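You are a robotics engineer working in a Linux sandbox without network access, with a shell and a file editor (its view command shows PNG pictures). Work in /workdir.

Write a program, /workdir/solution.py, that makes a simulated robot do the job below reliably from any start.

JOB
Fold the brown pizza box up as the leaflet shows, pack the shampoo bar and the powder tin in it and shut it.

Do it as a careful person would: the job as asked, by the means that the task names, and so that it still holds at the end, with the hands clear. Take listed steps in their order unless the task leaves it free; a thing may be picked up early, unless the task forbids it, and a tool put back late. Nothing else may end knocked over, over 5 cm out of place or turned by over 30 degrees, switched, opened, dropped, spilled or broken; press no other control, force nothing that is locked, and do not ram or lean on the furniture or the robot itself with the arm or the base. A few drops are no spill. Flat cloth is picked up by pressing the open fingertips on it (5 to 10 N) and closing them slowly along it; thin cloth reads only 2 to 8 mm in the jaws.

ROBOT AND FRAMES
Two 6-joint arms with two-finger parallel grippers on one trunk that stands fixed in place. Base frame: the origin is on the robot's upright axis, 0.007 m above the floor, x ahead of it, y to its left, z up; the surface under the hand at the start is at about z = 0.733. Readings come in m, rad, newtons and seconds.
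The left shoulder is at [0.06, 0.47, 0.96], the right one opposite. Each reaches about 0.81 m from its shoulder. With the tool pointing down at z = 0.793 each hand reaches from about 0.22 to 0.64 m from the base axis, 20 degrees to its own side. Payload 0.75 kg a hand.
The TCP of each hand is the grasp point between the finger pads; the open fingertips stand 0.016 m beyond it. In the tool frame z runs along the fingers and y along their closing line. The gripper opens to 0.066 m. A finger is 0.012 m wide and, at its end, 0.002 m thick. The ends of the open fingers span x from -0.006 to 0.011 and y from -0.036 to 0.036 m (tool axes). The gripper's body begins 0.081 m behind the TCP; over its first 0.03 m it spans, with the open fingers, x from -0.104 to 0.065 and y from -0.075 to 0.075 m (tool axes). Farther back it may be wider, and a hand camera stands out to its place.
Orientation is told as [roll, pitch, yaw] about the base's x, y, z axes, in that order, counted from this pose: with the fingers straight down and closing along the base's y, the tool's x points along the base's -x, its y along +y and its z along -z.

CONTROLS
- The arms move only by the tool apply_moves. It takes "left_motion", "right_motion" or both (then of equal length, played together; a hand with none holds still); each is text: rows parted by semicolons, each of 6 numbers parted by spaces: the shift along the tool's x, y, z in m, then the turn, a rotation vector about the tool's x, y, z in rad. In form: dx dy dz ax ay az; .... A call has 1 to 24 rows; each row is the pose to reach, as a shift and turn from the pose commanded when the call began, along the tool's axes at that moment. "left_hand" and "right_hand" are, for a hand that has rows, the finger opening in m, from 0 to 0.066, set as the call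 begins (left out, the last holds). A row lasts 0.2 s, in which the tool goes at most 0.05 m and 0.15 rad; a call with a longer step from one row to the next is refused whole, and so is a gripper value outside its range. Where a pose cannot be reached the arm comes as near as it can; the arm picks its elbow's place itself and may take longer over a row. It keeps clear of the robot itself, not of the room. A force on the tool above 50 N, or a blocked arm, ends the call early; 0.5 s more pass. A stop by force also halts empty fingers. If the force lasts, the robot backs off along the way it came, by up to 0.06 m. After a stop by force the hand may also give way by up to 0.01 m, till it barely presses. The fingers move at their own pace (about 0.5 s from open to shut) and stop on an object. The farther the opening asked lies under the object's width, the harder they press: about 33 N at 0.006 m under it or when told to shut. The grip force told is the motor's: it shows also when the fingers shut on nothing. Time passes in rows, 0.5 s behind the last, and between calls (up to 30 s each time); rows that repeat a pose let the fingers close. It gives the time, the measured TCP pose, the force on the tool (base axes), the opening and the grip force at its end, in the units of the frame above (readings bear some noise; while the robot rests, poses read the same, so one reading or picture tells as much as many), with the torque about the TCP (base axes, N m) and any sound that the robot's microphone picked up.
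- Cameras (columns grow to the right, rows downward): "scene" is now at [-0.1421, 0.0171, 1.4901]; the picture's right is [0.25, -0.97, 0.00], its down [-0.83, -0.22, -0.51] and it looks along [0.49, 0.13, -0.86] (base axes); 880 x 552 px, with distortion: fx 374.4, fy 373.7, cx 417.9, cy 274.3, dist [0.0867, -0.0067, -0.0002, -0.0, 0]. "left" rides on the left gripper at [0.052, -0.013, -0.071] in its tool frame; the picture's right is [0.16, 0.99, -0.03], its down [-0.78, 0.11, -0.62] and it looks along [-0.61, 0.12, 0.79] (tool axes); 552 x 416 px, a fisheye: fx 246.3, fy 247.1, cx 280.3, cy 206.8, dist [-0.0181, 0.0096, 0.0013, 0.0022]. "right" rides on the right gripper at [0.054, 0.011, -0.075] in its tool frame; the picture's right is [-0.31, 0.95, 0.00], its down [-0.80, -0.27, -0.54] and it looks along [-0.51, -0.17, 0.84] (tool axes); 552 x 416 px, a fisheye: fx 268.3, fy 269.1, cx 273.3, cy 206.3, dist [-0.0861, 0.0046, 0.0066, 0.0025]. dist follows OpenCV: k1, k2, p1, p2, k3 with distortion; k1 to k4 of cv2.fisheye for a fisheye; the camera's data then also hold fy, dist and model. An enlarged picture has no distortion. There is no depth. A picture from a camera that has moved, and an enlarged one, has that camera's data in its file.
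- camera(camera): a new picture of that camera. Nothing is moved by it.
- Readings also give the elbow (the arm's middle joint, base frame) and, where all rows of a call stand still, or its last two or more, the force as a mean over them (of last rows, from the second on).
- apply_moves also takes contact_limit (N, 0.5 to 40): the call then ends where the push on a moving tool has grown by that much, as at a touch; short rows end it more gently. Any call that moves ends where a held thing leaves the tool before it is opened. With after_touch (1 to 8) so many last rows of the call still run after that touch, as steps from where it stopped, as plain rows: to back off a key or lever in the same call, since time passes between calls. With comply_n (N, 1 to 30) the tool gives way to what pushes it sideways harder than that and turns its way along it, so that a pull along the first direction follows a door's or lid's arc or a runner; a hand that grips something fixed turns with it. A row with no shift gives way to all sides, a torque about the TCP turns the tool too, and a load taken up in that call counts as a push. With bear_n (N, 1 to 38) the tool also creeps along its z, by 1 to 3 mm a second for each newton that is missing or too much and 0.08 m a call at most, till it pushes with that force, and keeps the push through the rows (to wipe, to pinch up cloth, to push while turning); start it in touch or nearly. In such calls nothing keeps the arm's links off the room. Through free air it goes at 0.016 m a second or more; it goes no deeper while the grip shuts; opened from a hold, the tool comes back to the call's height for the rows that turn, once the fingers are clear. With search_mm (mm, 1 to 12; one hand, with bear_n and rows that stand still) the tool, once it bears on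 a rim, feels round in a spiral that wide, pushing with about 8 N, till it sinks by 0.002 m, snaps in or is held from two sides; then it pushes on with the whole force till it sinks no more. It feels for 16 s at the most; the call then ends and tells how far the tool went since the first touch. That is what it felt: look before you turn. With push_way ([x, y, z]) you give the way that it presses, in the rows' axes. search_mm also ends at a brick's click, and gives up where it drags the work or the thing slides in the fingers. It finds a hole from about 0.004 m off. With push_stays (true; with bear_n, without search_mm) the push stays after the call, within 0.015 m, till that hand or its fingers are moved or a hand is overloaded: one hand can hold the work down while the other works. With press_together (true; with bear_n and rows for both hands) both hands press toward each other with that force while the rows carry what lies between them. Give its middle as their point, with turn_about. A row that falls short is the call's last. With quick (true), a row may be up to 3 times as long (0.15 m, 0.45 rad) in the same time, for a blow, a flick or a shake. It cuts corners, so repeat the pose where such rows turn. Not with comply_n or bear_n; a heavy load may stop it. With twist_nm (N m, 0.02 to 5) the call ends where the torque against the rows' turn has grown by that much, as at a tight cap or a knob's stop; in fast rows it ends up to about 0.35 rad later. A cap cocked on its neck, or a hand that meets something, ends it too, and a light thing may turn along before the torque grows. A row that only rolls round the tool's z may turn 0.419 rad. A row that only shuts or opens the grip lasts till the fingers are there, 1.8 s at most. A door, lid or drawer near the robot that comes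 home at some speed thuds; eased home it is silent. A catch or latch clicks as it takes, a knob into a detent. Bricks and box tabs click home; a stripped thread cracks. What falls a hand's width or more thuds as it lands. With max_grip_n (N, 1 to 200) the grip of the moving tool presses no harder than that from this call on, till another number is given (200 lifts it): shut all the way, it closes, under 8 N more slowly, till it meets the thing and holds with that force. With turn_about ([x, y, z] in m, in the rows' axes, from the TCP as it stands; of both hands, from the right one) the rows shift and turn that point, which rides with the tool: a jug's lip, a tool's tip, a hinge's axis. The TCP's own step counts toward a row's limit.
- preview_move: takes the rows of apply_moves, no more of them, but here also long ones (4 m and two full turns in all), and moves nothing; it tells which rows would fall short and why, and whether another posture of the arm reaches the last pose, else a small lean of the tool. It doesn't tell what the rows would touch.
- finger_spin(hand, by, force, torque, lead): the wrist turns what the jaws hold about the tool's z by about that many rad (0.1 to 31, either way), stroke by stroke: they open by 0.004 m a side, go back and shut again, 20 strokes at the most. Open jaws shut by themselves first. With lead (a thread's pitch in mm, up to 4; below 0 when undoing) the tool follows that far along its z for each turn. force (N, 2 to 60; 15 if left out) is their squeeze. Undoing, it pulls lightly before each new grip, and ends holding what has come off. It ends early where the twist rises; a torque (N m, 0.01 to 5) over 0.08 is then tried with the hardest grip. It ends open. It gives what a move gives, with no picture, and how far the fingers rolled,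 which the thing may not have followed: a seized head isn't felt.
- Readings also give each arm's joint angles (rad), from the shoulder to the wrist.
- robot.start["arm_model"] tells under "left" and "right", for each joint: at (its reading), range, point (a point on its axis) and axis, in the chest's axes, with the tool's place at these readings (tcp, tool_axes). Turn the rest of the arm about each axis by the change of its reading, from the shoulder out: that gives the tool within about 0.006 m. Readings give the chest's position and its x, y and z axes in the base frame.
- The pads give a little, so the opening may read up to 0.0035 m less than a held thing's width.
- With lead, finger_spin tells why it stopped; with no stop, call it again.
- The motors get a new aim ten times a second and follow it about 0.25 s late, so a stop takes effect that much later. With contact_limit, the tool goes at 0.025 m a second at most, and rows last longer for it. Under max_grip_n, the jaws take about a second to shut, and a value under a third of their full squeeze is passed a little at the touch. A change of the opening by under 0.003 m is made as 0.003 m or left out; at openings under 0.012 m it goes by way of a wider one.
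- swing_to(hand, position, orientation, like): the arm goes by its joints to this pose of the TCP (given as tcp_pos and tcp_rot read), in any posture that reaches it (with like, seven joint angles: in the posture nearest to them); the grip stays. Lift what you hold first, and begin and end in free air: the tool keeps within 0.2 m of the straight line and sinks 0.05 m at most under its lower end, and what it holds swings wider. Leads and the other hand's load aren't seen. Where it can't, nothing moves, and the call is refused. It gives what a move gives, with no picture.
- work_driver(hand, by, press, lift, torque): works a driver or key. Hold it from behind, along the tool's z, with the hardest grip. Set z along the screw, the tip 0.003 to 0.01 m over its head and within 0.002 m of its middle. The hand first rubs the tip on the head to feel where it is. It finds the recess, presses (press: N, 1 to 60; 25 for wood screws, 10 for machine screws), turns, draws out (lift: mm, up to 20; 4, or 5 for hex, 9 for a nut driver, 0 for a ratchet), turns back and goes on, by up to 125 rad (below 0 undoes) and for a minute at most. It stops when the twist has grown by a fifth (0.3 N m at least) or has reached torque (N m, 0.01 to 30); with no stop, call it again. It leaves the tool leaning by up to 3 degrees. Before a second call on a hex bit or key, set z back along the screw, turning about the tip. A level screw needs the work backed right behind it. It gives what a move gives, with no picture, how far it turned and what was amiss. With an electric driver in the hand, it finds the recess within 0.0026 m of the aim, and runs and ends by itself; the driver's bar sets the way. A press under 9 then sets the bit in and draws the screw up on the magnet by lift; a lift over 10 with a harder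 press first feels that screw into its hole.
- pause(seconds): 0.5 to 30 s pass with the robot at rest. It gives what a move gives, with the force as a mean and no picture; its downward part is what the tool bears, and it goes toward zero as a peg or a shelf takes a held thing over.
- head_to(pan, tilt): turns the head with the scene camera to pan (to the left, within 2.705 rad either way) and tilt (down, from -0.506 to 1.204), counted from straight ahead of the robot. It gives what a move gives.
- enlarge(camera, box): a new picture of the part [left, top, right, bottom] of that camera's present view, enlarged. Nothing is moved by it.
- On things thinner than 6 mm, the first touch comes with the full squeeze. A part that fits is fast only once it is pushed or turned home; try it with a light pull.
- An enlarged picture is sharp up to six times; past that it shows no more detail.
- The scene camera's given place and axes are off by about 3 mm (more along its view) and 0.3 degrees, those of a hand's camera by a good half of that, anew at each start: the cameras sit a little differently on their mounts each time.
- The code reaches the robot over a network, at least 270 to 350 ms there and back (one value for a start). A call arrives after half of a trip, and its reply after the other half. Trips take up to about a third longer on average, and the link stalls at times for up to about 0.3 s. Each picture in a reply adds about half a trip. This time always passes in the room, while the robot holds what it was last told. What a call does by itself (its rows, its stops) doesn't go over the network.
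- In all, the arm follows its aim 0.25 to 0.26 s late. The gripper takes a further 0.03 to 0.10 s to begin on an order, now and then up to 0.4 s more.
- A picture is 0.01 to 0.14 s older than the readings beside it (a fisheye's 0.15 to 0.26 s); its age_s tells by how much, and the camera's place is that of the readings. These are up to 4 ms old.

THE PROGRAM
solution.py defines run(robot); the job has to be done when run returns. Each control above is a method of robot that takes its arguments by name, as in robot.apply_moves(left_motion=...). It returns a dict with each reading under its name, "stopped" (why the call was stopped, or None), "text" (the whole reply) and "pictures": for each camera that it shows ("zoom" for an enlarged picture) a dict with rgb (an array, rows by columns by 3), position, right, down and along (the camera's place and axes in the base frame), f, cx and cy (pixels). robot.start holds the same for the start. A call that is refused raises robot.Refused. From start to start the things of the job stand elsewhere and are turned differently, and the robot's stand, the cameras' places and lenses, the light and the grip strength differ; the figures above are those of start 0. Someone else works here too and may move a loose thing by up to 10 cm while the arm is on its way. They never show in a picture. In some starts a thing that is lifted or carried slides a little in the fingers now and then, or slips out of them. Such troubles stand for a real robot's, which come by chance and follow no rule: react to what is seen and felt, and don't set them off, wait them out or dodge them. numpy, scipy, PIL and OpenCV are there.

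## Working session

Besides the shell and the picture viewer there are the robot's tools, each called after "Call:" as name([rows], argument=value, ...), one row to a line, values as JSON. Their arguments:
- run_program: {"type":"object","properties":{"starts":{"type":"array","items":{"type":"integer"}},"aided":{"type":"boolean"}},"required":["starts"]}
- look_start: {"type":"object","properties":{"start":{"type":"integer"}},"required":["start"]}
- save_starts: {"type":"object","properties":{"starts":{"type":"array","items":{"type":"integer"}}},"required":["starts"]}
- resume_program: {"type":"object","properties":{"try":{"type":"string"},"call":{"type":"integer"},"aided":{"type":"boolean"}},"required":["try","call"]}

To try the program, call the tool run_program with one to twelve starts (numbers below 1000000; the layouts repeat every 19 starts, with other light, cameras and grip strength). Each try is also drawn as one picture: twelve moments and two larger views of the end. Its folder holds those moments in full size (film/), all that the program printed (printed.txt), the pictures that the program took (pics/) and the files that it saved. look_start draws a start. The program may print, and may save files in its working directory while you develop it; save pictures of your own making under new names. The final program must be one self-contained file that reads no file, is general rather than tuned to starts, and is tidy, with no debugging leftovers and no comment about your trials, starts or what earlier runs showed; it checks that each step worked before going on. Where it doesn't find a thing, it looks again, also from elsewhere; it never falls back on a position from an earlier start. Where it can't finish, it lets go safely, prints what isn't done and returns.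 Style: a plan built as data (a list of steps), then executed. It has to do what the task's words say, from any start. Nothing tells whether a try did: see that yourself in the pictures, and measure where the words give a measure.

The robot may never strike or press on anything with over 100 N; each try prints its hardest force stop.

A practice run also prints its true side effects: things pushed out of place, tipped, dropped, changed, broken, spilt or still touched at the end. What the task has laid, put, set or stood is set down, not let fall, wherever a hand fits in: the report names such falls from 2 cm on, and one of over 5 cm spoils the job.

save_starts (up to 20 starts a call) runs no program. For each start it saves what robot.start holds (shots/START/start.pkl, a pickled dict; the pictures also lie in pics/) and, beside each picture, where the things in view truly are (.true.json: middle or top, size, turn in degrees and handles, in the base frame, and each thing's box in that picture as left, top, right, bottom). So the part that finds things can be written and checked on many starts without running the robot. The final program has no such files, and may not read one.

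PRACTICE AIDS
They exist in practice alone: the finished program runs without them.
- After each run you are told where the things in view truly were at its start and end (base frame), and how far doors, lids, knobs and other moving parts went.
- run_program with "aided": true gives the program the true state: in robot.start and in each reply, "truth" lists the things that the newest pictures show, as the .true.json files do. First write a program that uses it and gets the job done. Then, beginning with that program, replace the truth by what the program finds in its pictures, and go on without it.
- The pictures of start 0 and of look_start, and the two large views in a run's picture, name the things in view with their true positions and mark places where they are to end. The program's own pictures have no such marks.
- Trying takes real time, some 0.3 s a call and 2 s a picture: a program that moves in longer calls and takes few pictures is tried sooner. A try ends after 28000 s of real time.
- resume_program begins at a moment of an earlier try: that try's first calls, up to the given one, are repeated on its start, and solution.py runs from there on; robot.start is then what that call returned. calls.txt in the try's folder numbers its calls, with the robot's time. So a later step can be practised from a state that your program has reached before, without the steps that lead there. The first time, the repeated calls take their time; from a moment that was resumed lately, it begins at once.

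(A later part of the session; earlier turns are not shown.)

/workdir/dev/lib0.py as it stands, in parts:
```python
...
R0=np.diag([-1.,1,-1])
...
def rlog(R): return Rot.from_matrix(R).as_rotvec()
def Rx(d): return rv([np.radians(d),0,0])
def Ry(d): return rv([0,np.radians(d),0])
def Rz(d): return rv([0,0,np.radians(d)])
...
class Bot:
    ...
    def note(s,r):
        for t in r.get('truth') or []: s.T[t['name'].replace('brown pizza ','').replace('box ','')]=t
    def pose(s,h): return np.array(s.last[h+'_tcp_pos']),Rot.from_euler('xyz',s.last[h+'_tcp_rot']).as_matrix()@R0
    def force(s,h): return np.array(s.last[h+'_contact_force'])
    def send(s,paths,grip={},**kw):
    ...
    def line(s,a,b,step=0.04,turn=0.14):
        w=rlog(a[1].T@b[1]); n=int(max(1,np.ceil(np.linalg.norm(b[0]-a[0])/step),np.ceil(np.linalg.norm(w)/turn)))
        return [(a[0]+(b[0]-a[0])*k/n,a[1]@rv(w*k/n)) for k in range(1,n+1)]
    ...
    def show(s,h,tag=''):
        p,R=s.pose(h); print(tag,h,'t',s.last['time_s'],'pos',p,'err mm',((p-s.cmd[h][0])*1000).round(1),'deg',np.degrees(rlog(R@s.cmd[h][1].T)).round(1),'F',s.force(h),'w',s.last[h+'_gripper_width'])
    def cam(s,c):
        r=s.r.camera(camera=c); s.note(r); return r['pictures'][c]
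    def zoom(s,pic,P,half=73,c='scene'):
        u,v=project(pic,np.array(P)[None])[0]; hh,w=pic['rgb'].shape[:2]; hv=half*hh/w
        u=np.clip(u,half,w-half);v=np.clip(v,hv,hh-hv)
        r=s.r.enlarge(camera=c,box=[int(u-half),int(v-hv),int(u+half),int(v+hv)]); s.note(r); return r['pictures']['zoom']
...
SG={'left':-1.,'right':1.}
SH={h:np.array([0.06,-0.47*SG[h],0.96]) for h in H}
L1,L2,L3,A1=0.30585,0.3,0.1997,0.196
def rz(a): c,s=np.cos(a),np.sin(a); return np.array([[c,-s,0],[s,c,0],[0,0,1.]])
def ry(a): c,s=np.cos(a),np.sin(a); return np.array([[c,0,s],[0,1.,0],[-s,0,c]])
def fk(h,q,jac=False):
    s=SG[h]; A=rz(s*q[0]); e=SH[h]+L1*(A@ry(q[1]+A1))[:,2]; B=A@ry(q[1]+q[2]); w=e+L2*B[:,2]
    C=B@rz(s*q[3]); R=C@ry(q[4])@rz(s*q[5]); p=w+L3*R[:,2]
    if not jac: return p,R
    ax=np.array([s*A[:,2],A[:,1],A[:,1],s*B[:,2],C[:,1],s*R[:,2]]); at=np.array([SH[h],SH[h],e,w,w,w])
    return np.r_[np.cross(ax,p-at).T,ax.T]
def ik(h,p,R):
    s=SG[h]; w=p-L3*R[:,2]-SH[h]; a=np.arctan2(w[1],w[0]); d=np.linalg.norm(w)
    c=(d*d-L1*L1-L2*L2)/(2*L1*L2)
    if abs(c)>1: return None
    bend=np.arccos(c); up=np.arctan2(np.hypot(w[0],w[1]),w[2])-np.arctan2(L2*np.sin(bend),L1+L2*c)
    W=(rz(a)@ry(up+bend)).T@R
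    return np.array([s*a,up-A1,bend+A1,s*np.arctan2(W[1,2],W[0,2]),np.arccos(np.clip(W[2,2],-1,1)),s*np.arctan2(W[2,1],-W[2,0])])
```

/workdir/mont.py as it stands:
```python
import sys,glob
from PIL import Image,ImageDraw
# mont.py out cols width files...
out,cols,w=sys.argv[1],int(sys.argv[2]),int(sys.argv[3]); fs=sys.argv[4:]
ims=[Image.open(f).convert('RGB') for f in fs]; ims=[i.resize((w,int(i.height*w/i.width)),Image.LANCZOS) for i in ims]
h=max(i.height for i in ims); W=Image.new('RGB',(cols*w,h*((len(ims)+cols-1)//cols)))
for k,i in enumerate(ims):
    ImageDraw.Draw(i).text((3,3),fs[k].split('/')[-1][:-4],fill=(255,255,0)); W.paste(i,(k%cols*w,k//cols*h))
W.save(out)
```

```bash
cd /workdir && cat > dev/id2.py <<'E'
import sys; sys.path.insert(0,'dev')
from lib0 import *
from scipy.optimize import least_squares
log,z,T=pickle.load(open(sys.argv[1]+'/log.pkl','rb'))
def grav(h,q):
    s=SG[h]; A=rz(s*q[0]); e=SH[h]+L1*(A@ry(q[1]+A1))[:,2]; Bm=A@ry(q[1]+q[2]); w=e+L2*Bm[:,2]
    C=Bm@rz(s*q[3]); R=C@ry(q[4])@rz(s*q[5])
    ax=np.array([s*A[:,2],A[:,1],A[:,1],s*Bm[:,2],C[:,1],s*R[:,2]]); at=np.array([SH[h],SH[h],e,w,w,w])
    t=np.zeros(6)
    for n,m,x in ((2,.8,SH[h]*.3+e*.7),(3,.75,e*.3+w*.7),(6,.75,w+.08*R[:,2]-.01*R[:,0])):
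        t[:n]+=(np.cross(ax,x-at)@[0,0,-9.8*m])[:n]
    return t
for h in H:
    D=[e for e in log if e['h']==h]
    for a,e in zip(D,D[1:]):
        e['qs']=[ik(h,*x) for x in Bot.line(None,a['cmd'],e['cmd'])]; e['g']=[grav(h,q) for q in e['qs']]
        r=e['r'];e['p']=np.array(r[h+'_tcp_pos']);e['R']=Rot.from_euler('xyz',r[h+'_tcp_rot']).as_matrix()@R0
    for act in ([0],[0,1],[0,2],[0,1,2],[0,1,2,3]):
        def res(y):
            x=np.zeros((4,6));x[act]=y.reshape(-1,6);q=ik(h,*D[0]['cmd']);o=[]
            for e in D[1:]:
                for qc,g in zip(e['qs'],e['g']):
                    m=qc+x[1]*g+x[2];f=x[0]+x[3]*abs(g);q=np.clip(q,m-f,m+f)
                p,R=fk(h,q)
                if e['tag'] in('rest','small'):o.append(np.r_[(e['p']-p)*1000,np.degrees(rlog(e['R']@R.T))*3])
            return np.r_[np.ravel(o),y*10]
        y=np.zeros(6*len(act));y[:6]=.008
        r=least_squares(res,y,x_scale=.01);f=r.fun[:-len(y)].reshape(-1,6)
        print(h,act,(f.std(0)/[1,1,1,3,3,3]).round(2),f.mean(0).round(1));print((r.x.reshape(-1,6)*1000).round(1))
E
python dev/id2.py runs/004_start4
```

```text
left [0] [1.15 1.   1.64 0.2  0.3  0.19] [-0.5  1.2 -5.   1.9  1.1 -0.2]
[[ 6.2 13.1  6.3  7.5  2.2  8.3]]
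left [0, 1] [1.02 0.81 1.35 0.17 0.14 0.16] [ 0.1 -0.1  0.1  0.4  0.2 -0.2]
[[ 5.7 13.8  7.2  2.5  0.8  5.2]
 [-0.   0.9  0.2  3.2 11.3 18.5]]
left [0, 2] [0.88 0.84 1.38 0.15 0.13 0.15] [ 0.1  0.   0.  -0.2  0.3 -0.2]
[[ 5.4 13.6  7.4  3.3  1.2  5.5]
 [ 0.8  9.5 -3.7 -4.5  7.6  4. ]]
left [0, 1, 2] [0.83 0.93 0.98 0.15 0.13 0.13] [ 0.1 -0.1  0.   0.   0.2 -0.1]
[[  5.4  14.7   7.6   2.8   1.2   5.5]
 [ -0.    2.7   6.3   2.6 -19.9  47.9]
 [  0.4 -15.1 -25.9  -2.3  11.    0.8]]
left [0, 1, 2, 3] [0.85 0.92 0.92 0.15 0.12 0.13] [ 0.1 -0.1  0.   0.   0.2 -0.1]
[[  5.3   5.1  21.5   1.8   0.4   5.5]
 [  0.    2.1   6.6  -1.1 -15.9  43.9]
 [  0.3  -9.6 -26.9  -2.1  10.2   0.5]
 [  0.    1.1  -3.7  10.5   3.6  -1.2]]
right [0] [1.05 0.87 2.42 0.25 0.19 0.15] [-0.4  0.2 -1.9 -0.2  0.9  0.2]
[[5.6 6.8 3.3 2.5 0.7 6.5]]
right [0, 1] [0.85 0.75 1.31 0.23 0.15 0.16] [-0.2  0.1  0.2  0.2  0.2 -0. ]
[[  5.4  12.3   6.4   1.8   1.2   6.5]
 [ -0.    1.   -0.8 -11.3  30.8 -68.9]]
right [0, 2] [0.93 0.69 1.49 0.2  0.17 0.16] [-0.1 -0.1  0.   0.1 -0.2 -0.1]
[[ 5.3 12.1  6.3  0.9  1.5  5.9]
 [-0.3  8.3 -4.3  3.   4.6 -2.2]]
right [0, 1, 2] [0.89 0.69 1.15 0.19 0.13 0.15] [ 0.   0.  -0.   0.1 -0.1 -0. ]
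[[  5.4  12.8   6.6   1.5   1.7   6.8]
 [  0.    1.5   2.6  -0.5  17.9 -77.8]
 [ -0.   -4.  -11.3   2.5   2.1  -0.1]]
right [0, 1, 2, 3] [0.78 0.67 0.94 0.17 0.14 0.15] [ 0.   0.1 -0.   0.  -0.1 -0. ]
[[  5.3   7.9  21.4   0.3   0.5   6.5]
 [  0.    1.7   2.3  -1.   15.4 -78.6]
 [ -0.1  -5.2 -10.3   2.8   2.1  -0.4]
 [ -0.    0.7  -4.6   4.3   9.  -14.5]]
```

```bash
cd /workdir && python - <<'E'
import sys; sys.path.insert(0,'dev')
from lib0 import *
s=pickle.load(open('shots/16/start.pkl','rb'));m=s['pictures']['scene']
K=np.array([[m['f'],0,m['cx']],[0,m['fy'],m['cy']],[0,0,1]])
for uv in ((144,270),(722,248),(58,513),(818,474),(450,258)):
    x,y=cv2.undistortPoints(np.array([[uv]],'f'),K,m['dist'])[0,0];d=m['along']+x*m['right']+y*m['down']
    print(m['position']+d*(0.833-m['position'][2])/d[2])
E
cat > dev/lib1.py <<'E'
TIP=np.array([0.003,0,0.016])
FRIC=np.array([5.4,12.5,6.5,2,1.3,6])/1000; SAG=np.array([0,9,-4,0,6,0])/1000
class Bot2(Bot):
    def __init__(s,robot,off):
        super().__init__(robot); s.off=off; s.bias={h:np.zeros(6) for h in H}; s.aim={h:s.tip(h) for h in H}; s.sc=robot.start['pictures'].get('scene')
    def tip(s,h):
        p,R=s.pose(h); p,R=fk(h,ik(h,p,R)+s.off[h]); return p+R@TIP,R
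    def play(s,paths,grip={},**kw):
        out={}
        for h,path in paths.items():
            q0=ik(h,s.aim[h][0]-s.aim[h][1]@TIP,s.aim[h][1]); out[h]=[]
            for p,R in path:
                q=ik(h,p-R@TIP,R)
                if q is None: raise RuntimeError(f'unreachable {h} {p}')
                s.bias[h]=np.clip(s.bias[h]+4*(q-q0),-FRIC,FRIC); q0=q
                out[h].append(fk(h,q-s.off[h]-SAG+s.bias[h]))
            s.aim[h]=path[-1]
        ok=s.send(out,grip,**kw)
        t=s.last['text'].split('head pan')[1].split('\n')[1:]
        if t: print(t)
        return ok
    def mv(s,h,p=None,R=None,grip=None,step=0.03,turn=0.1,**kw):
        p=s.aim[h][0] if p is None else np.array(p,float); R=s.aim[h][1] if R is None else R
        return s.play({h:s.line(s.aim[h],(p,R),step,turn)},{h:grip},**kw)
    def setbox(s):
        t=s.T['box']; s.B=Rz(t['yaw']-180); s.c=np.array(t['centre'])-[0,0,0.0015]
    def P(s,x,y,z): return s.c+s.B@np.array([x,y,z])/1000
    def loc(s,p): return (s.B.T@(p-s.c)*1000).round(1)
    def st(s,h,tag='',keys=()):
        t=s.T['box']
        print(tag,h[0],'aim',s.loc(s.aim[h][0]),'tip',s.loc(s.tip(h)[0]),'F',(s.B.T@s.force(h)).round(0),'box',s.loc(np.array(t['centre'])).round(0),t['yaw'],t['tilt'],{k:s.T[k]['now'] for k in keys if k in s.T})
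def tool(lx,ly,yaw):
    """lean toward +x by lx, toward +y by ly; yaw of the closing line from y"""
    return Rx(-ly)@Ry(lx)@Rz(yaw)@R0
OFF4={'left':np.array([-18.7,0.2,-1.3,47.7,15.2,-40.3])/1000,'right':np.array([11,13.3,-15.6,-44.4,19.7,-17.1])/1000}
E
cat > dev/e3.py <<'E'
def run(robot):
    b=Bot2(robot,OFF4); b.setbox(); P=b.P; B=b.B
    K=('left side','left front ear','left back ear')
    b.mv('right',P(100,-120,200),B@tool(10,-10,90))
    b.mv('left',P(-20,45,120),B@tool(-10,40,-90),grip=0.0)
    b.mv('left',P(-20,45,12)); b.st('left')
    b.mv('left',P(-20,45,-6),step=.003); b.st('left')
    R=B@tool(10,-10,90); f=R@[0,-.033,0]
    b.mv('right',P(138,-40,12)-f,R); b.st('right')
    b.mv('right',P(138,-40,-1)-f,step=.003); b.st('right'); print(b.B.T@f)
    b.cam('right')
    b.mv('right',P(125,-40,-1)-f,step=.003); b.st('right','',K)
    b.cam('right')
    def arc(a,r): a=np.radians(a); return P(81.5+r*np.cos(a)+1.5*np.sin(a),-40,1.5+r*np.sin(a))-f
    for a,r in ((5,43),(10,43),(15,43),(25,43),(35,42),(50,38),(70,36),(90,36)):
        b.mv('right',arc(a,r),step=.004); b.st('right',a,K)
        if a in(25,90): b.cam('right')
    b.zoom(b.sc,P(0,0,30),110)
    for a in (80,70,60,50,40,30,20,60,90,110,100,90,80,70,60,50,90,110,130,110,100,90,80,70,60,90,120,150,120,100,90,80,70,60,50):
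        b.mv('right',arc(a,36),step=.006); b.st('right',a,K)
    for k in range(3):
        b.note(robot.pause(seconds=20)); b.st('right','',K)
E
cat dev/lib0.py dev/lib1.py dev/e3.py > solution.py
```

```text
[0.1752 0.6053 0.833 ]
[ 0.172  -0.6089  0.833 ]
[-0.2418  0.6052  0.833 ]
[-0.2435 -0.6025  0.833 ]
[ 0.1774 -0.0279  0.833 ]
```

Call:
run_program(starts=[4], aided=true)

```text
start 4: the program ran to its end; ended at 143 s after 58 calls; force stops 0; side effects: trial box is still touched; picture: runs/005_start4/film.png
truly, at the start (base frame, m): brown pizza box middle [0.344, -0.149, 0.746], turned 175.0 degrees; shampoo bar middle [0.433, 0.139, 0.759], turned 73.0 degrees; brown pizza box inside top [0.344, -0.151, 0.748], turned 175.0 degrees; powder tin middle [0.422, 0.228, 0.759], turned 35.0 degrees; brown pizza box right side middle [0.239, -0.14, 0.746], turned to -0.0 degrees (shut 90.0, open 0.0); brown pizza box front wall middle [0.353, -0.049, 0.746], turned to -0.0 degrees (shut 90.0, open 0.0); brown pizza box inner wall middle [0.358, 0.005, 0.746], turned to 0.0 degrees (shut 90.0, open 0.0); brown pizza box back wall middle [0.335, -0.25, 0.746], turned to -0.0 degrees (shut 90.0, open 0.0); brown pizza box right front ear middle [0.248, -0.038, 0.746], turned to -0.0 degrees (shut 90.0, open 0.0); brown pizza box wall top middle [0.356, -0.022, 0.746], turned to -0.0 degrees (shut 90.0, open 0.0); brown pizza box left side middle [0.449, -0.159, 0.746], turned to -0.0 degrees (shut 90.0, open 0.0); brown pizza box right back ear middle [0.23, -0.24, 0.746], turned to 0.0 degrees (shut 90.0, open 0.0); brown pizza box left front ear middle [0.458, -0.057, 0.746], turned to -0.0 degrees (shut 90.0, open 0.0); brown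 pizza box left back ear middle [0.44, -0.259, 0.746], turned to 0.0 degrees (shut 90.0, open 0.0); goods tray middle [0.444, 0.186, 0.751], turned 0.0 degrees; brown pizza box lid middle [0.326, -0.345, 0.746], turned to 0.0 degrees (shut 90.0, open 0.0)
truly, at the end (base frame, m): brown pizza box middle [0.345, -0.157, 0.746], turned 172.0 degrees; shampoo bar middle [0.433, 0.139, 0.759], turned 73.0 degrees; brown pizza box inside top [0.344, -0.159, 0.748], turned 172.0 degrees; powder tin middle [0.422, 0.228, 0.759], turned 35.0 degrees; brown pizza box front wall middle [0.358, -0.057, 0.746], turned to 0.0 degrees (shut 90.0, open 0.0); brown pizza box left side middle [0.449, -0.171, 0.746], turned to 0.2 degrees (shut 90.0, open 0.0); brown pizza box wall top middle [0.362, -0.03, 0.746], turned to -0.0 degrees (shut 90.0, open 0.0); brown pizza box left back ear middle [0.436, -0.27, 0.746], turned to 0.0 degrees (shut 90.0, open 0.0); brown pizza box right front ear middle [0.254, -0.041, 0.746], turned to -0.0 degrees (shut 90.0, open 0.0); brown pizza box right side middle [0.24, -0.143, 0.746], turned to 0.0 degrees (shut 90.0, open 0.0); brown pizza box inner wall middle [0.366, -0.003, 0.746], turned to -0.0 degrees (shut 90.0, open 0.0); brown pizza box back wall middle [0.331, -0.257, 0.746], turned to -0.0 degrees (shut 90.0, open 0.0); brown pizza box left front ear middle [0.463, -0.07, 0.746], turned to -0.0 degrees (shut 90.0, open 0.0); brown pizza box right back ear middle [0.227, -0.242, 0.746], turned to 0.0 degrees (shut 90.0, open 0.0); brown pizza box left lid wing middle [0.412, -0.367, 0.746], turned to 0.0 degrees (shut 90.0, open 0.0); brown pizza box lid middle [0.318, -0.351, 0.746], turned to 0.0 degrees (shut 90.0, open 0.0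)
truly, parts that move: brown pizza box right side turns from 90 (shut) to 0 (open) degrees: -0 at the start, -0 to -0 on the way, 0 at the end; brown pizza box front wall turns from 90 (shut) to 0 (open) degrees: -0 at the start, -0 to -0 on the way, 0 at the end; brown pizza box inner wall turns from 90 (shut) to 0 (open) degrees: 0 at the start, 0 to 0 on the way, -0 at the end; brown pizza box back wall turns from 90 (shut) to 0 (open) degrees: -0 at the start, -0 to -0 on the way, -0 at the end; brown pizza box right front ear turns from 90 (shut) to 0 (open) degrees: -0 at the start, -0 to -0 on the way, -0 at the end; brown pizza box wall top turns from 90 (shut) to 0 (open) degrees: -0 at the start, -0 to -0 on the way, -0 at the end; brown pizza box left side turns from 90 (shut) to 0 (open) degrees: -0 at the start, -0 to 0.2 on the way, 0.2 at the end; brown pizza box right back ear turns from 90 (shut) to 0 (open) degrees: 0 at the start, 0 to 0 on the way, 0 at the end
-38.5  43.5] F [-6. -3.  2.] box [ 2. -8.  2.] 172.0 0 {'left side': 0.2, 'left front ear': 0.0, 'left back ear': 0.0}
70 r aim [ 62.7 -41.   41. ] tip [ 61.2 -38.5  42.3] F [-6. -2.  3.] box [ 2. -8.  2.] 172.0 0 {'left side': 0.2, 'left front ear': 0.0, 'left back ear': 0.0}
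60 r aim [ 68.3 -41.   38.3] tip [ 67.4 -38.9  39.3] F [-6. -4.  1.] box [ 2. -8.  2.] 172.0 0 {'left side': 0.2, 'left front ear': 0.0, 'left back ear': 0.0}
90 r aim [ 50.5 -41.   43.1] tip [ 51.2 -39.7  44.1] F [ 6.  4. -4.] box [ 2. -8.  2.] 172.0 0 {'left side': 0.2, 'left front ear': 0.0, 'left back ear': 0.0}
120 r aim [ 32.3 -41.   38.3] tip [ 32.6 -38.9  40.5] F [ 5.  4. -4.] box [ 2. -8.  2.] 172.0 0 {'left side': 0.2, 'left front ear': 0.0, 'left back ear': 0.0}
150 r aim [ 18.6 -41.   25.1] tip [ 20.6 -37.9  29.3] F [1. 1. 3.] box [ 2. -8.  2.] 172.0 0 {'left side': 0.2, 'left front ear': 0.0, 'left back ear': 0.0}
120 r aim [ 32.3 -41.   38.3] tip [ 31.5 -38.5  39.2] F [ 0.  1. -5.] box [ 2. -8.  2.] 172.0 0 {'left side': 0.2, 'left front ear': 0.0, 'left back ear': 0.0}
100 r aim [ 44.2 -41.   42.6] tip [ 43.5 -38.8  44.1] F [-5. -3.  1.] box [ 2. -8.  2.] 172.0 0 {'left side': 0.2, 'left front ear': 0.0, 'left back ear': 0.0}
90 r aim [ 50.5 -41.   43.1] tip [ 50.1 -39.1  44.3] F [-5. -3.  1.] box [ 2. -8.  2.] 172.0 0 {'left side': 0.2, 'left front ear': 0.0, 'left back ear': 0.0}
80 r aim [ 56.7 -41.   42.6] tip [ 56.1 -38.6  43.6] F [-6. -3.  1.] box [ 2. -8.  2.] 172.0 0 {'left side': 0.2, 'left front ear': 0.0, 'left back ear': 0.0}
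70 r aim [ 62.7 -41.   41. ] tip [ 62.  -38.3  42.1] F [-6. -4.  1.] box [ 2. -8.  2.] 172.0 0 {'left side': 0.2, 'left front ear': 0.0, 'left back ear': 0.0}
60 r aim [ 68.3 -41.   38.3] tip [ 67.3 -38.1  39.4] F [-6. -3.  1.] box [ 2. -8.  2.] 172.0 0 {'left side': 0.2, 'left front ear': 0.0, 'left back ear': 0.0}
50 r aim [ 73.3 -41.   34.7] tip [ 72.5 -38.8  35.8] F [-6. -4.  1.] box [ 2. -8.  2.] 172.0 0 {'left side': 0.2, 'left front ear': 0.0, 'left back ear': 0.0}
 r aim [ 73.3 -41.   34.7] tip [ 72.5 -38.8  35.8] F [-6. -4.  1.] box [ 2. -8.  2.] 172.0 0 {'left side': 0.2, 'left front ear': 0.0, 'left back ear': 0.0}
 r aim [ 73.3 -41.   34.7] tip [ 72.5 -38.8  35.8] F [-6. -4.  1.] box [ 2. -8.  2.] 172.0 0 {'left side': 0.2, 'left front ear': 0.0, 'left back ear': 0.0}
 r aim [ 73.3 -41.   34.7] tip [ 72.5 -38.8  35.8] F [-6. -4.  1.] box [ 2. -8.  2.] 172.0 0 {'left side': 0.2, 'left front ear': -0.0, 'left back ear': 0.0}
```

```bash
cd /workdir; R=$(ls -d runs/* | tail -1); sed "s/'left //g" $R/printed.txt | cut -c1-190; python mont.py v/a.jpg 3 560 $(ls $R/pics/*.png | tail -n +4) $R/film/11*
```

```text
 l aim [-20.  45.  12.] tip [-18.9  47.3  12. ] F [-6.  5.  4.] box [0. 0. 2.] 175.0 0 {}
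 l aim [-20.  45.  -6.] tip [-14.1  40.7   6.6] F [-3.  5. 11.] box [ 4. -6.  2.] 175.0 0 {}
 r aim [105.5 -41.   17.6] tip [102.8 -38.9  18.2] F [-5. -4.  2.] box [ 4. -6.  2.] 175.0 0 {}
 r aim [105.5 -41.    4.6] tip [103.2 -37.9   6.4] F [-6. -5.  6.] box [ 4. -6.  2.] 175.0 0 {}
[ 0.0325  0.001  -0.0056]
 r aim [ 92.5 -41.    4.6] tip [ 96.7 -40.7   6.9] F [10.  4. -4.] box [ 2. -8.  2.] 172.0 0 {side': 0.0, front ear': 0.0, back ear': 0.0}
5 r aim [ 92.  -41.   10.9] tip [ 92.3 -38.6  11.4] F [ 6.  3. -4.] box [ 2. -8.  2.] 172.0 0 {side': 0.2, front ear': 0.0, back ear': 0.0}
10 r aim [ 91.6 -41.   14.6] tip [ 91.3 -38.7  14.7] F [ 6.  3. -4.] box [ 2. -8.  2.] 172.0 0 {side': 0.2, front ear': 0.0, back ear': 0.0}
15 r aim [ 90.9 -41.   18.3] tip [ 90.5 -38.5  18.9] F [ 6.  3. -4.] box [ 2. -8.  2.] 172.0 0 {side': 0.2, front ear': 0.0, back ear': 0.0}
25 r aim [ 88.6 -41.   25.3] tip [ 88.5 -39.1  26.3] F [ 7.  3. -3.] box [ 2. -8.  2.] 172.0 0 {side': 0.2, front ear': 0.0, back ear': 0.0}
35 r aim [ 84.3 -41.   31.2] tip [ 84.2 -37.9  31.9] F [ 7.  4. -4.] box [ 2. -8.  2.] 172.0 0 {side': 0.2, front ear': 0.0, back ear': 0.0}
50 r aim [ 74.6 -41.   36.3] tip [ 74.1 -38.6  37.7] F [ 7.  4. -4.] box [ 2. -8.  2.] 172.0 0 {side': 0.2, front ear': 0.0, back ear': 0.0}
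70 r aim [ 62.7 -41.   41. ] tip [ 63.  -38.5  42.6] F [ 5.  4. -3.] box [ 2. -8.  2.] 172.0 0 {side': 0.2, front ear': 0.0, back ear': 0.0}
90 r aim [ 50.5 -41.   43.1] tip [ 51.  -39.9  44.6] F [ 6.  4. -4.] box [ 2. -8.  2.] 172.0 0 {side': 0.2, front ear': 0.0, back ear': 0.0}
80 r aim [ 56.7 -41.   42.6] tip [ 56.3 -38.8  43.9] F [-6. -4.  2.] box [ 2. -8.  2.] 172.0 0 {side': 0.2, front ear': 0.0, back ear': 0.0}
70 r aim [ 62.7 -41.   41. ] tip [ 62.4 -38.7  42.6] F [-4. -3.  2.] box [ 2. -8.  2.] 172.0 0 {side': 0.2, front ear': 0.0, back ear': 0.0}
60 r aim [ 68.3 -41.   38.3] tip [ 66.7 -39.   39.7] F [-5. -3.  2.] box [ 2. -8.  2.] 172.0 0 {side': 0.2, front ear': 0.0, back ear': 0.0}
50 r aim [ 73.3 -41.   34.7] tip [ 73.  -38.6  36.4] F [-6. -2.  2.] box [ 2. -8.  2.] 172.0 0 {side': 0.2, front ear': 0.0, back ear': 0.0}
40 r aim [ 77.5 -41.   30.3] tip [ 77.4 -39.2  31.2] F [-5. -3.  3.] box [ 2. -8.  2.] 172.0 0 {side': 0.2, front ear': 0.0, back ear': 0.0}
30 r aim [ 80.9 -41.   25.1] tip [ 80.8 -38.5  25.7] F [-5. -3.  3.] box [ 2. -8.  2.] 172.0 0 {side': 0.2, front ear': 0.0, back ear': 0.0}
20 r aim [ 83.3 -41.   19.5] tip [ 82.8 -38.3  20.4] F [-6. -3.  3.] box [ 2. -8.  2.] 172.0 0 {side': 0.2, front ear': 0.0, back ear': 0.0}
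60 r aim [ 68.3 -41.   38.3] tip [ 68.7 -39.3  39.6] F [ 5.  4. -4.] box [ 2. -8.  2.] 172.0 0 {side': 0.2, front ear': 0.0, back ear': 0.0}
90 r aim [ 50.5 -41.   43.1] tip [ 51.4 -39.3  44.4] F [ 5.  3. -4.] box [ 2. -8.  2.] 172.0 0 {side': 0.2, front ear': 0.0, back ear': 0.0}
110 r aim [ 38.1 -41.   41. ] tip [ 37.8 -39.2  42.7] F [ 6.  3. -3.] box [ 2. -8.  2.] 172.0 0 {side': 0.2, front ear': 0.0, back ear': 0.0}
100 r aim [ 44.2 -41.   42.6] tip [ 43.2 -39.6  43.5] F [-6. -3.  2.] box [ 2. -8.  2.] 172.0 0 {side': 0.2, front ear': 0.0, back ear': 0.0}
90 r aim [ 50.5 -41.   43.1] tip [ 49.6 -38.7  43.8] F [-6. -2.  1.] box [ 2. -8.  2.] 172.0 0 {side': 0.2, front ear': 0.0, back ear': 0.0}
80 r aim [ 56.7 -41.   42.6] tip [ 56.6 -38.6  43.4] F [-6. -4.  2.] box [ 2. -8.  2.] 172.0 0 {side': 0.2, front ear': 0.0, back ear': 0.0}
70 r aim [ 62.7 -41.   41. ] tip [ 62.1 -38.6  41.6] F [-7. -3.  2.] box [ 2. -8.  2.] 172.0 0 {side': 0.2, front ear': 0.0, back ear': 0.0}
60 r aim [ 68.3 -41.   38.3] tip [ 67.6 -38.9  39. ] F [-3. -3.  1.] box [ 2. -8.  2.] 172.0 0 {side': 0.2, front ear': 0.0, back ear': 0.0}
50 r aim [ 73.3 -41.   34.7] tip [ 72.7 -38.3  35.7] F [-6. -3.  2.] box [ 2. -8.  2.] 172.0 0 {side': 0.2, front ear': 0.0, back ear': 0.0}
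90 r aim [ 50.5 -41.   43.1] tip [ 51.7 -39.2  44.1] F [ 6.  3. -4.] box [ 2. -8.  2.] 172.0 0 {side': 0.2, front ear': 0.0, back ear': 0.0}
110 r aim [ 38.1 -41.   41. ] tip [ 38.7 -38.6  43.1] F [ 6.  4. -3.] box [ 2. -8.  2.] 172.0 0 {side': 0.2, front ear': 0.0, back ear': 0.0}
130 r aim [ 27.  -41.   34.7] tip [ 28.1 -39.5  37.3] F [ 4.  3. -3.] box [ 2. -8.  2.] 172.0 0 {side': 0.2, front ear': 0.0, back ear': 0.0}
110 r aim [ 38.1 -41.   41. ] tip [ 37.7 -38.4  42.1] F [-5. -2.  1.] box [ 2. -8.  2.] 172.0 0 {side': 0.2, front ear': 0.0, back ear': 0.0}
100 r aim [ 44.2 -41.   42.6] tip [ 43.2 -39.   43.8] F [-6. -3.  2.] box [ 2. -8.  2.] 172.0 0 {side': 0.2, front ear': 0.0, back ear': 0.0}
90 r aim [ 50.5 -41.   43.1] tip [ 49.9 -38.9  44.4] F [-6. -3.  1.] box [ 2. -8.  2.] 172.0 0 {side': 0.2, front ear': 0.0, back ear': 0.0}
80 r aim [ 56.7 -41.   42.6] tip [ 56.  -38.5  43.5] F [-6. -3.  2.] box [ 2. -8.  2.] 172.0 0 {side': 0.2, front ear': 0.0, back ear': 0.0}
70 r aim [ 62.7 -41.   41. ] tip [ 61.2 -38.5  42.3] F [-6. -2.  3.] box [ 2. -8.  2.] 172.0 0 {side': 0.2, front ear': 0.0, back ear': 0.0}
60 r aim [ 68.3 -41.   38.3] tip [ 67.4 -38.9  39.3] F [-6. -4.  1.] box [ 2. -8.  2.] 172.0 0 {side': 0.2, front ear': 0.0, back ear': 0.0}
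90 r aim [ 50.5 -41.   43.1] tip [ 51.2 -39.7  44.1] F [ 6.  4. -4.] box [ 2. -8.  2.] 172.0 0 {side': 0.2, front ear': 0.0, back ear': 0.0}
120 r aim [ 32.3 -41.   38.3] tip [ 32.6 -38.9  40.5] F [ 5.  4. -4.] box [ 2. -8.  2.] 172.0 0 {side': 0.2, front ear': 0.0, back ear': 0.0}
150 r aim [ 18.6 -41.   25.1] tip [ 20.6 -37.9  29.3] F [1. 1. 3.] box [ 2. -8.  2.] 172.0 0 {side': 0.2, front ear': 0.0, back ear': 0.0}
120 r aim [ 32.3 -41.   38.3] tip [ 31.5 -38.5  39.2] F [ 0.  1. -5.] box [ 2. -8.  2.] 172.0 0 {side': 0.2, front ear': 0.0, back ear': 0.0}
100 r aim [ 44.2 -41.   42.6] tip [ 43.5 -38.8  44.1] F [-5. -3.  1.] box [ 2. -8.  2.] 172.0 0 {side': 0.2, front ear': 0.0, back ear': 0.0}
90 r aim [ 50.5 -41.   43.1] tip [ 50.1 -39.1  44.3] F [-5. -3.  1.] box [ 2. -8.  2.] 172.0 0 {side': 0.2, front ear': 0.0, back ear': 0.0}
80 r aim [ 56.7 -41.   42.6] tip [ 56.1 -38.6  43.6] F [-6. -3.  1.] box [ 2. -8.  2.] 172.0 0 {side': 0.2, front ear': 0.0, back ear': 0.0}
70 r aim [ 62.7 -41.   41. ] tip [ 62.  -38.3  42.1] F [-6. -4.  1.] box [ 2. -8.  2.] 172.0 0 {side': 0.2, front ear': 0.0, back ear': 0.0}
60 r aim [ 68.3 -41.   38.3] tip [ 67.3 -38.1  39.4] F [-6. -3.  1.] box [ 2. -8.  2.] 172.0 0 {side': 0.2, front ear': 0.0, back ear': 0.0}
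50 r aim [ 73.3 -41.   34.7] tip [ 72.5 -38.8  35.8] F [-6. -4.  1.] box [ 2. -8.  2.] 172.0 0 {side': 0.2, front ear': 0.0, back ear': 0.0}
 r aim [ 73.3 -41.   34.7] tip [ 72.5 -38.8  35.8] F [-6. -4.  1.] box [ 2. -8.  2.] 172.0 0 {side': 0.2, front ear': 0.0, back ear': 0.0}
 r aim [ 73.3 -41.   34.7] tip [ 72.5 -38.8  35.8] F [-6. -4.  1.] box [ 2. -8.  2.] 172.0 0 {side': 0.2, front ear': 0.0, back ear': 0.0}
 r aim [ 73.3 -41.   34.7] tip [ 72.5 -38.8  35.8] F [-6. -4.  1.] box [ 2. -8.  2.] 172.0 0 {side': 0.2, front ear': -0.0, back ear': 0.0}
```

View /workdir/v/a.jpg

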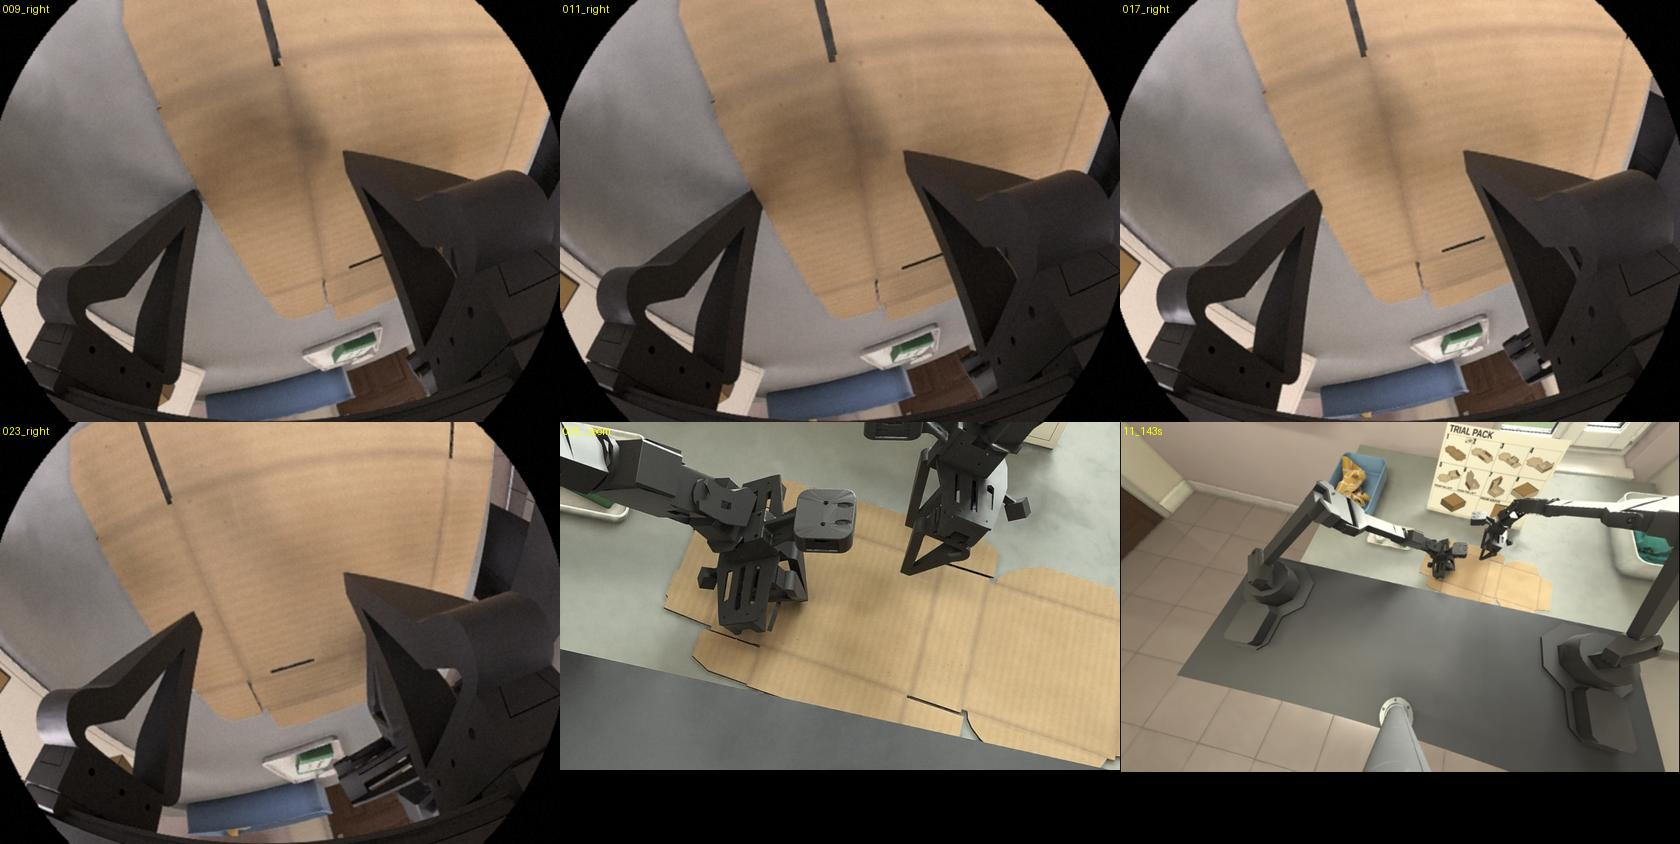

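```bash
cd /workdir && cat > dev/id3.py <<'E'
import sys; sys.path.insert(0,'dev')
from lib0 import *
log,z,T=pickle.load(open('runs/004_start4/log.pkl','rb'))
for h in H:
    X=[];Y=[];Q=[]
    for e in log:
        if e['h']!=h or e['tag'] not in('rest','small'): continue
        r=e['r'];q=np.delete(r[h+'_joint angles'],2); qc=ik(h,*e['cmd']); p,R=fk(h,q)
        F=np.array(r[h+'_contact_force']);M=np.array(r[h+'_moment'])
        Y.append(fk(h,q,True).T@np.r_[F,M+np.cross(-L3*R[:,2],F)]);X.append(q-qc);Q.append(q)
    X=np.array(X);Y=np.array(Y);Q=np.array(Q)
    for j in range(6):
        A=np.c_[Y[:,j],np.ones(len(X)),np.sin(Q[:,1]+.2),np.sin(Q[:,1]+Q[:,2])][:,:4 if j in (1,2) else 2]
        c=np.linalg.lstsq(A,X[:,j],rcond=None)[0]
        print(h,j,'K',(1/c[0]).round(1),'ratio of stds',(Y[:,j].std()/X[:,j].std()).round(1),(c[1:]*1000).round(1),'res mrad',((A@c-X[:,j]).std()*1000).round(1),'tau',np.percentile(Y[:,j],[10,90]).round(2),'dq',(np.percentile(X[:,j],[10,90])*1000).round(1))
E
python dev/id3.py
```

```text
left 0 K 92.3 ratio of stds 59.2 [0.2] res mrad 3.8 tau [-0.4   0.36] dq [-6.2  6. ]
left 1 K 113.9 ratio of stds 118.4 [-72.5   4.2  81.5] res mrad 3.2 tau [-1.49  2.19] dq [-5.1 27.2]
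left 2 K 80.4 ratio of stds 69.7 [ 37.8 -29.7 -20.8] res mrad 4.5 tau [-0.67  0.94] dq [-18.    7.5]
left 3 K 15.4 ratio of stds 8.9 [0.] res mrad 4.0 tau [-0.04  0.05] dq [-6.5  6.4]
left 4 K 46.1 ratio of stds 23.4 [8.2] res mrad 3.6 tau [-0.11  0.13] dq [ 3.1 13.7]
left 5 K 19.5 ratio of stds 6.7 [-1.3] res mrad 6.7 tau [-0.04  0.06] dq [-11.3   7.3]
right 0 K 110.3 ratio of stds 67.4 [0.1] res mrad 4.2 tau [-0.42  0.41] dq [-6.5  6.9]
right 1 K 121.9 ratio of stds 110.6 [-14.1  22.3   4.7] res mrad 3.7 tau [-1.14  1.7 ] dq [-8.  20.6]
right 2 K 106.8 ratio of stds 69.8 [  0.9 -41.8  25.5] res mrad 5.3 tau [-0.63  0.79] dq [-14.2   5.5]
right 3 K 1970.3 ratio of stds 11.8 [3.] res mrad 4.4 tau [-0.07  0.06] dq [-3.   8.7]
right 4 K 125.9 ratio of stds 16.2 [4.] res mrad 4.4 tau [-0.08  0.1 ] dq [-0.9  9.8]
right 5 K 13.1 ratio of stds 9.3 [-2.2] res mrad 5.5 tau [-0.09  0.09] dq [-12.1   7.4]
```

```bash
cd /workdir && python - <<'E'
s=open('dev/lib1.py').read()
s=s.replace("class Bot2(Bot):","""KP=np.array([43,265,227,78,37,10.4])
_f=None
def print(*a):
    global _f
    _f=_f or open('log.txt','w'); _f.write(' '.join(str(x) for x in a)+'\\n'); _f.flush()
class Bot2(Bot):""")
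s=s.replace("s.off=off;","s.off=off; s.F={h:np.zeros(3) for h in H}; s.q={h:None for h in H};")
a=s.index("    def play");b=s.index("        ok=s.send")
s=s[:a]+"""    def play(s,paths,grip={},F={},**kw):
        out={}
        for h,path in paths.items():
            out[h]=[]; F0=s.F[h]; F1=np.array(F.get(h) if F.get(h) is not None else F0,float); s.F[h]=F1
            for k,(p,R) in enumerate(path):
                q=ik(h,p-R@TIP,R)
                if q is None: raise RuntimeError(f'unreachable {h} {p}')
                f=F0+(F1-F0)*(k+1)/len(path)
                q=q+fk(h,q,True).T@np.r_[f,np.cross(R@TIP,f)]/KP
                if s.q[h] is not None: s.bias[h]=np.clip(s.bias[h]+4*(q-s.q[h]),-FRIC,FRIC)
                s.q[h]=q
                out[h].append(fk(h,q-s.off[h]-SAG+s.bias[h]))
            s.aim[h]=path[-1]
"""+s[b:]
s=s.replace("step=0.03,turn=0.1,**kw):","step=0.03,turn=0.1,F=None,n=1,**kw):").replace("return s.play({h:s.line(s.aim[h],(p,R),step,turn)},{h:grip},**kw)","step=min(step,np.linalg.norm(p-s.aim[h][0])/n+1e-9); path=s.line(s.aim[h],(p,R),step,turn); path+=[path[-1]]*(n-len(path))\n        return s.play({h:path},{h:grip},{h:F},**kw)")
s=s.replace("{k:s.T[k]['now'] for k in keys if k in s.T})","'w',round(s.last[h+'_gripper_width']*1000,1),s.last[h+'_gripper_force'],[s.T[k]['now'] for k in keys if k in s.T])")
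open('dev/lib1.py','w').write(s)
E
cat > dev/e4.py <<'E'
def run(robot):
    b=Bot2(robot,OFF4); b.setbox(); P=b.P; B=b.B; log=[]; h='right'
    K=('left side','left front ear','left back ear')
    b.mv('left',[.3,.3,1.0])
    for p,R,z in (((160,-100),tool(0,0,0),0),((160,-50),tool(-20,-30,45),1)):
        b.mv(h,P(*p,100),B@R,grip=0.0); b.mv(h,P(*p,10)); b.mv(h,P(*p,z),step=.003)
        for F in ((0,0,-5),(0,0,-10),(0,0,-20),(7,0,-20),(-7,0,-20),(0,7,-20),(0,-7,-20),(0,0,-10),(0,0,0)):
            b.mv(h,F=F,n=4); b.st(h,F); log.append((b.cmd[h],{k:v for k,v in b.last.items() if k not in('pictures','truth')}))
        b.mv(h,P(*p,100))
    pickle.dump(log,open('log.pkl','wb'))
    def inner(x,z,lean,w):
        R=B@tool(lean,0,90); return P(x,0,z)+R@[0,-w/2000,0],R
    b.mv(h,*inner(70,60,2,66),grip=.066)
    b.mv(h,*inner(70,12,2,66));b.mv(h,*inner(70,3,2,66),step=.003); b.st(h,'down',K)
    b.mv(h,F=(0,0,-10),n=4); b.st(h,'press',K); b.cam(h)
    b.mv(h,grip=0.0,max_grip_n=6,n=6); b.st(h,'close',K); b.cam(h)
    for lean in (-2,-6,-10,-15,-20,-30,-40):
        b.mv(h,*inner(70,3,lean,b.last[h+'_gripper_width']*1000),n=3); b.st(h,lean,K)
    b.cam(h); b.zoom(b.sc,P(0,0,30),110)
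    b.mv(h,*inner(70,3,0,66),n=6,grip=.066); b.st(h,'back',K)
    b.mv(h,*inner(70,80,0,66),F=(0,0,0)); b.st(h,'up',K)
E
cat dev/lib0.py dev/lib1.py dev/e4.py > solution.py
cat > show.sh <<'E'
#!/bin/bash
# show.sh [cols] [width]: log + montage of latest run
cd /workdir; R=$(ls -d runs/* | tail -1); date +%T; cut -c1-200 $R/log.txt
python mont.py v/a.jpg ${1:-3} ${2:-520} $(ls $R/pics/*.png | grep -v /000_)
E
chmod +x show.sh
```

```text
(no output)
```

Call:
run_program(starts=[4], aided=true)

```text
start 4: the program ran to its end; ended at 80 s after 45 calls; force stops 0; side effects: none; picture: runs/006_start4/film.png
truly, at the start (base frame, m): brown pizza box middle [0.344, -0.149, 0.746], turned 175.0 degrees; shampoo bar middle [0.433, 0.139, 0.759], turned 73.0 degrees; brown pizza box inside top [0.344, -0.151, 0.748], turned 175.0 degrees; powder tin middle [0.422, 0.228, 0.759], turned 35.0 degrees; brown pizza box right side middle [0.239, -0.14, 0.746], turned to -0.0 degrees (shut 90.0, open 0.0); brown pizza box front wall middle [0.353, -0.049, 0.746], turned to -0.0 degrees (shut 90.0, open 0.0); brown pizza box inner wall middle [0.358, 0.005, 0.746], turned to 0.0 degrees (shut 90.0, open 0.0); brown pizza box back wall middle [0.335, -0.25, 0.746], turned to -0.0 degrees (shut 90.0, open 0.0); brown pizza box right front ear middle [0.248, -0.038, 0.746], turned to -0.0 degrees (shut 90.0, open 0.0); brown pizza box wall top middle [0.356, -0.022, 0.746], turned to -0.0 degrees (shut 90.0, open 0.0); brown pizza box left side middle [0.449, -0.159, 0.746], turned to -0.0 degrees (shut 90.0, open 0.0); brown pizza box right back ear middle [0.23, -0.24, 0.746], turned to 0.0 degrees (shut 90.0, open 0.0); brown pizza box left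 front ear middle [0.458, -0.057, 0.746], turned to -0.0 degrees (shut 90.0, open 0.0); brown pizza box left back ear middle [0.44, -0.259, 0.746], turned to 0.0 degrees (shut 90.0, open 0.0); goods tray middle [0.444, 0.186, 0.751], turned 0.0 degrees; brown pizza box lid middle [0.326, -0.345, 0.746], turned to 0.0 degrees (shut 90.0, open 0.0)
truly, at the end (base frame, m): brown pizza box middle [0.338, -0.15, 0.746], turned 174.0 degrees; shampoo bar middle [0.433, 0.139, 0.759], turned 73.0 degrees; brown pizza box inside top [0.338, -0.152, 0.748], turned 174.0 degrees; powder tin middle [0.422, 0.228, 0.759], turned 35.0 degrees; brown pizza box left side middle [0.443, -0.16, 0.746], turned to 0.1 degrees (shut 90.0, open 0.0); brown pizza box left front ear middle [0.453, -0.058, 0.746], turned to 0.1 degrees (shut 90.0, open 0.0); brown pizza box left back ear middle [0.433, -0.26, 0.746], turned to 0.1 degrees (shut 90.0, open 0.0); brown pizza box front wall middle [0.348, -0.05, 0.746], turned to 0.1 degrees (shut 90.0, open 0.0); brown pizza box back wall middle [0.328, -0.25, 0.746], turned to 0.0 degrees (shut 90.0, open 0.0); brown pizza box wall top middle [0.351, -0.022, 0.746], turned to -0.0 degrees (shut 90.0, open 0.0); brown pizza box inner wall middle [0.353, 0.005, 0.747], turned to -0.0 degrees (shut 90.0, open 0.0); brown pizza box left lid wing middle [0.414, -0.357, 0.746], turned to 0.0 degrees (shut 90.0, open 0.0); brown pizza box right side middle [0.233, -0.14, 0.746], turned to 0.0 degrees (shut 90.0, open 0.0); brown pizza box lid middle [0.319, -0.345, 0.746], turned to -0.0 degrees (shut 90.0, open 0.0); brown pizza box right front ear middle [0.243, -0.038, 0.746], turned to 0.0 degrees (shut 90.0, open 0.0); brown pizza box right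 back ear middle [0.224, -0.239, 0.746], turned to 0.0 degrees (shut 90.0, open 0.0)
truly, parts that move: brown pizza box right side turns from 90 (shut) to 0 (open) degrees: -0 at the start, -0 to -0 on the way, 0 at the end; brown pizza box front wall turns from 90 (shut) to 0 (open) degrees: -0 at the start, -0 to 0.1 on the way, 0.1 at the end; brown pizza box inner wall turns from 90 (shut) to 0 (open) degrees: 0 at the start, 0 to 0 on the way, -0 at the end; brown pizza box back wall turns from 90 (shut) to 0 (open) degrees: -0 at the start, -0 to -0 on the way, 0 at the end; brown pizza box right front ear turns from 90 (shut) to 0 (open) degrees: -0 at the start, -0 to -0 on the way, 0 at the end; brown pizza box wall top turns from 90 (shut) to 0 (open) degrees: -0 at the start, -0 to -0 on the way, -0 at the end; brown pizza box left side turns from 90 (shut) to 0 (open) degrees: -0 at the start, -0 to 9.5 on the way, 0.1 at the end; brown pizza box right back ear turns from 90 (shut) to 0 (open) degrees: 0 at the start, 0 to 0 on the way, 0 at the end
```

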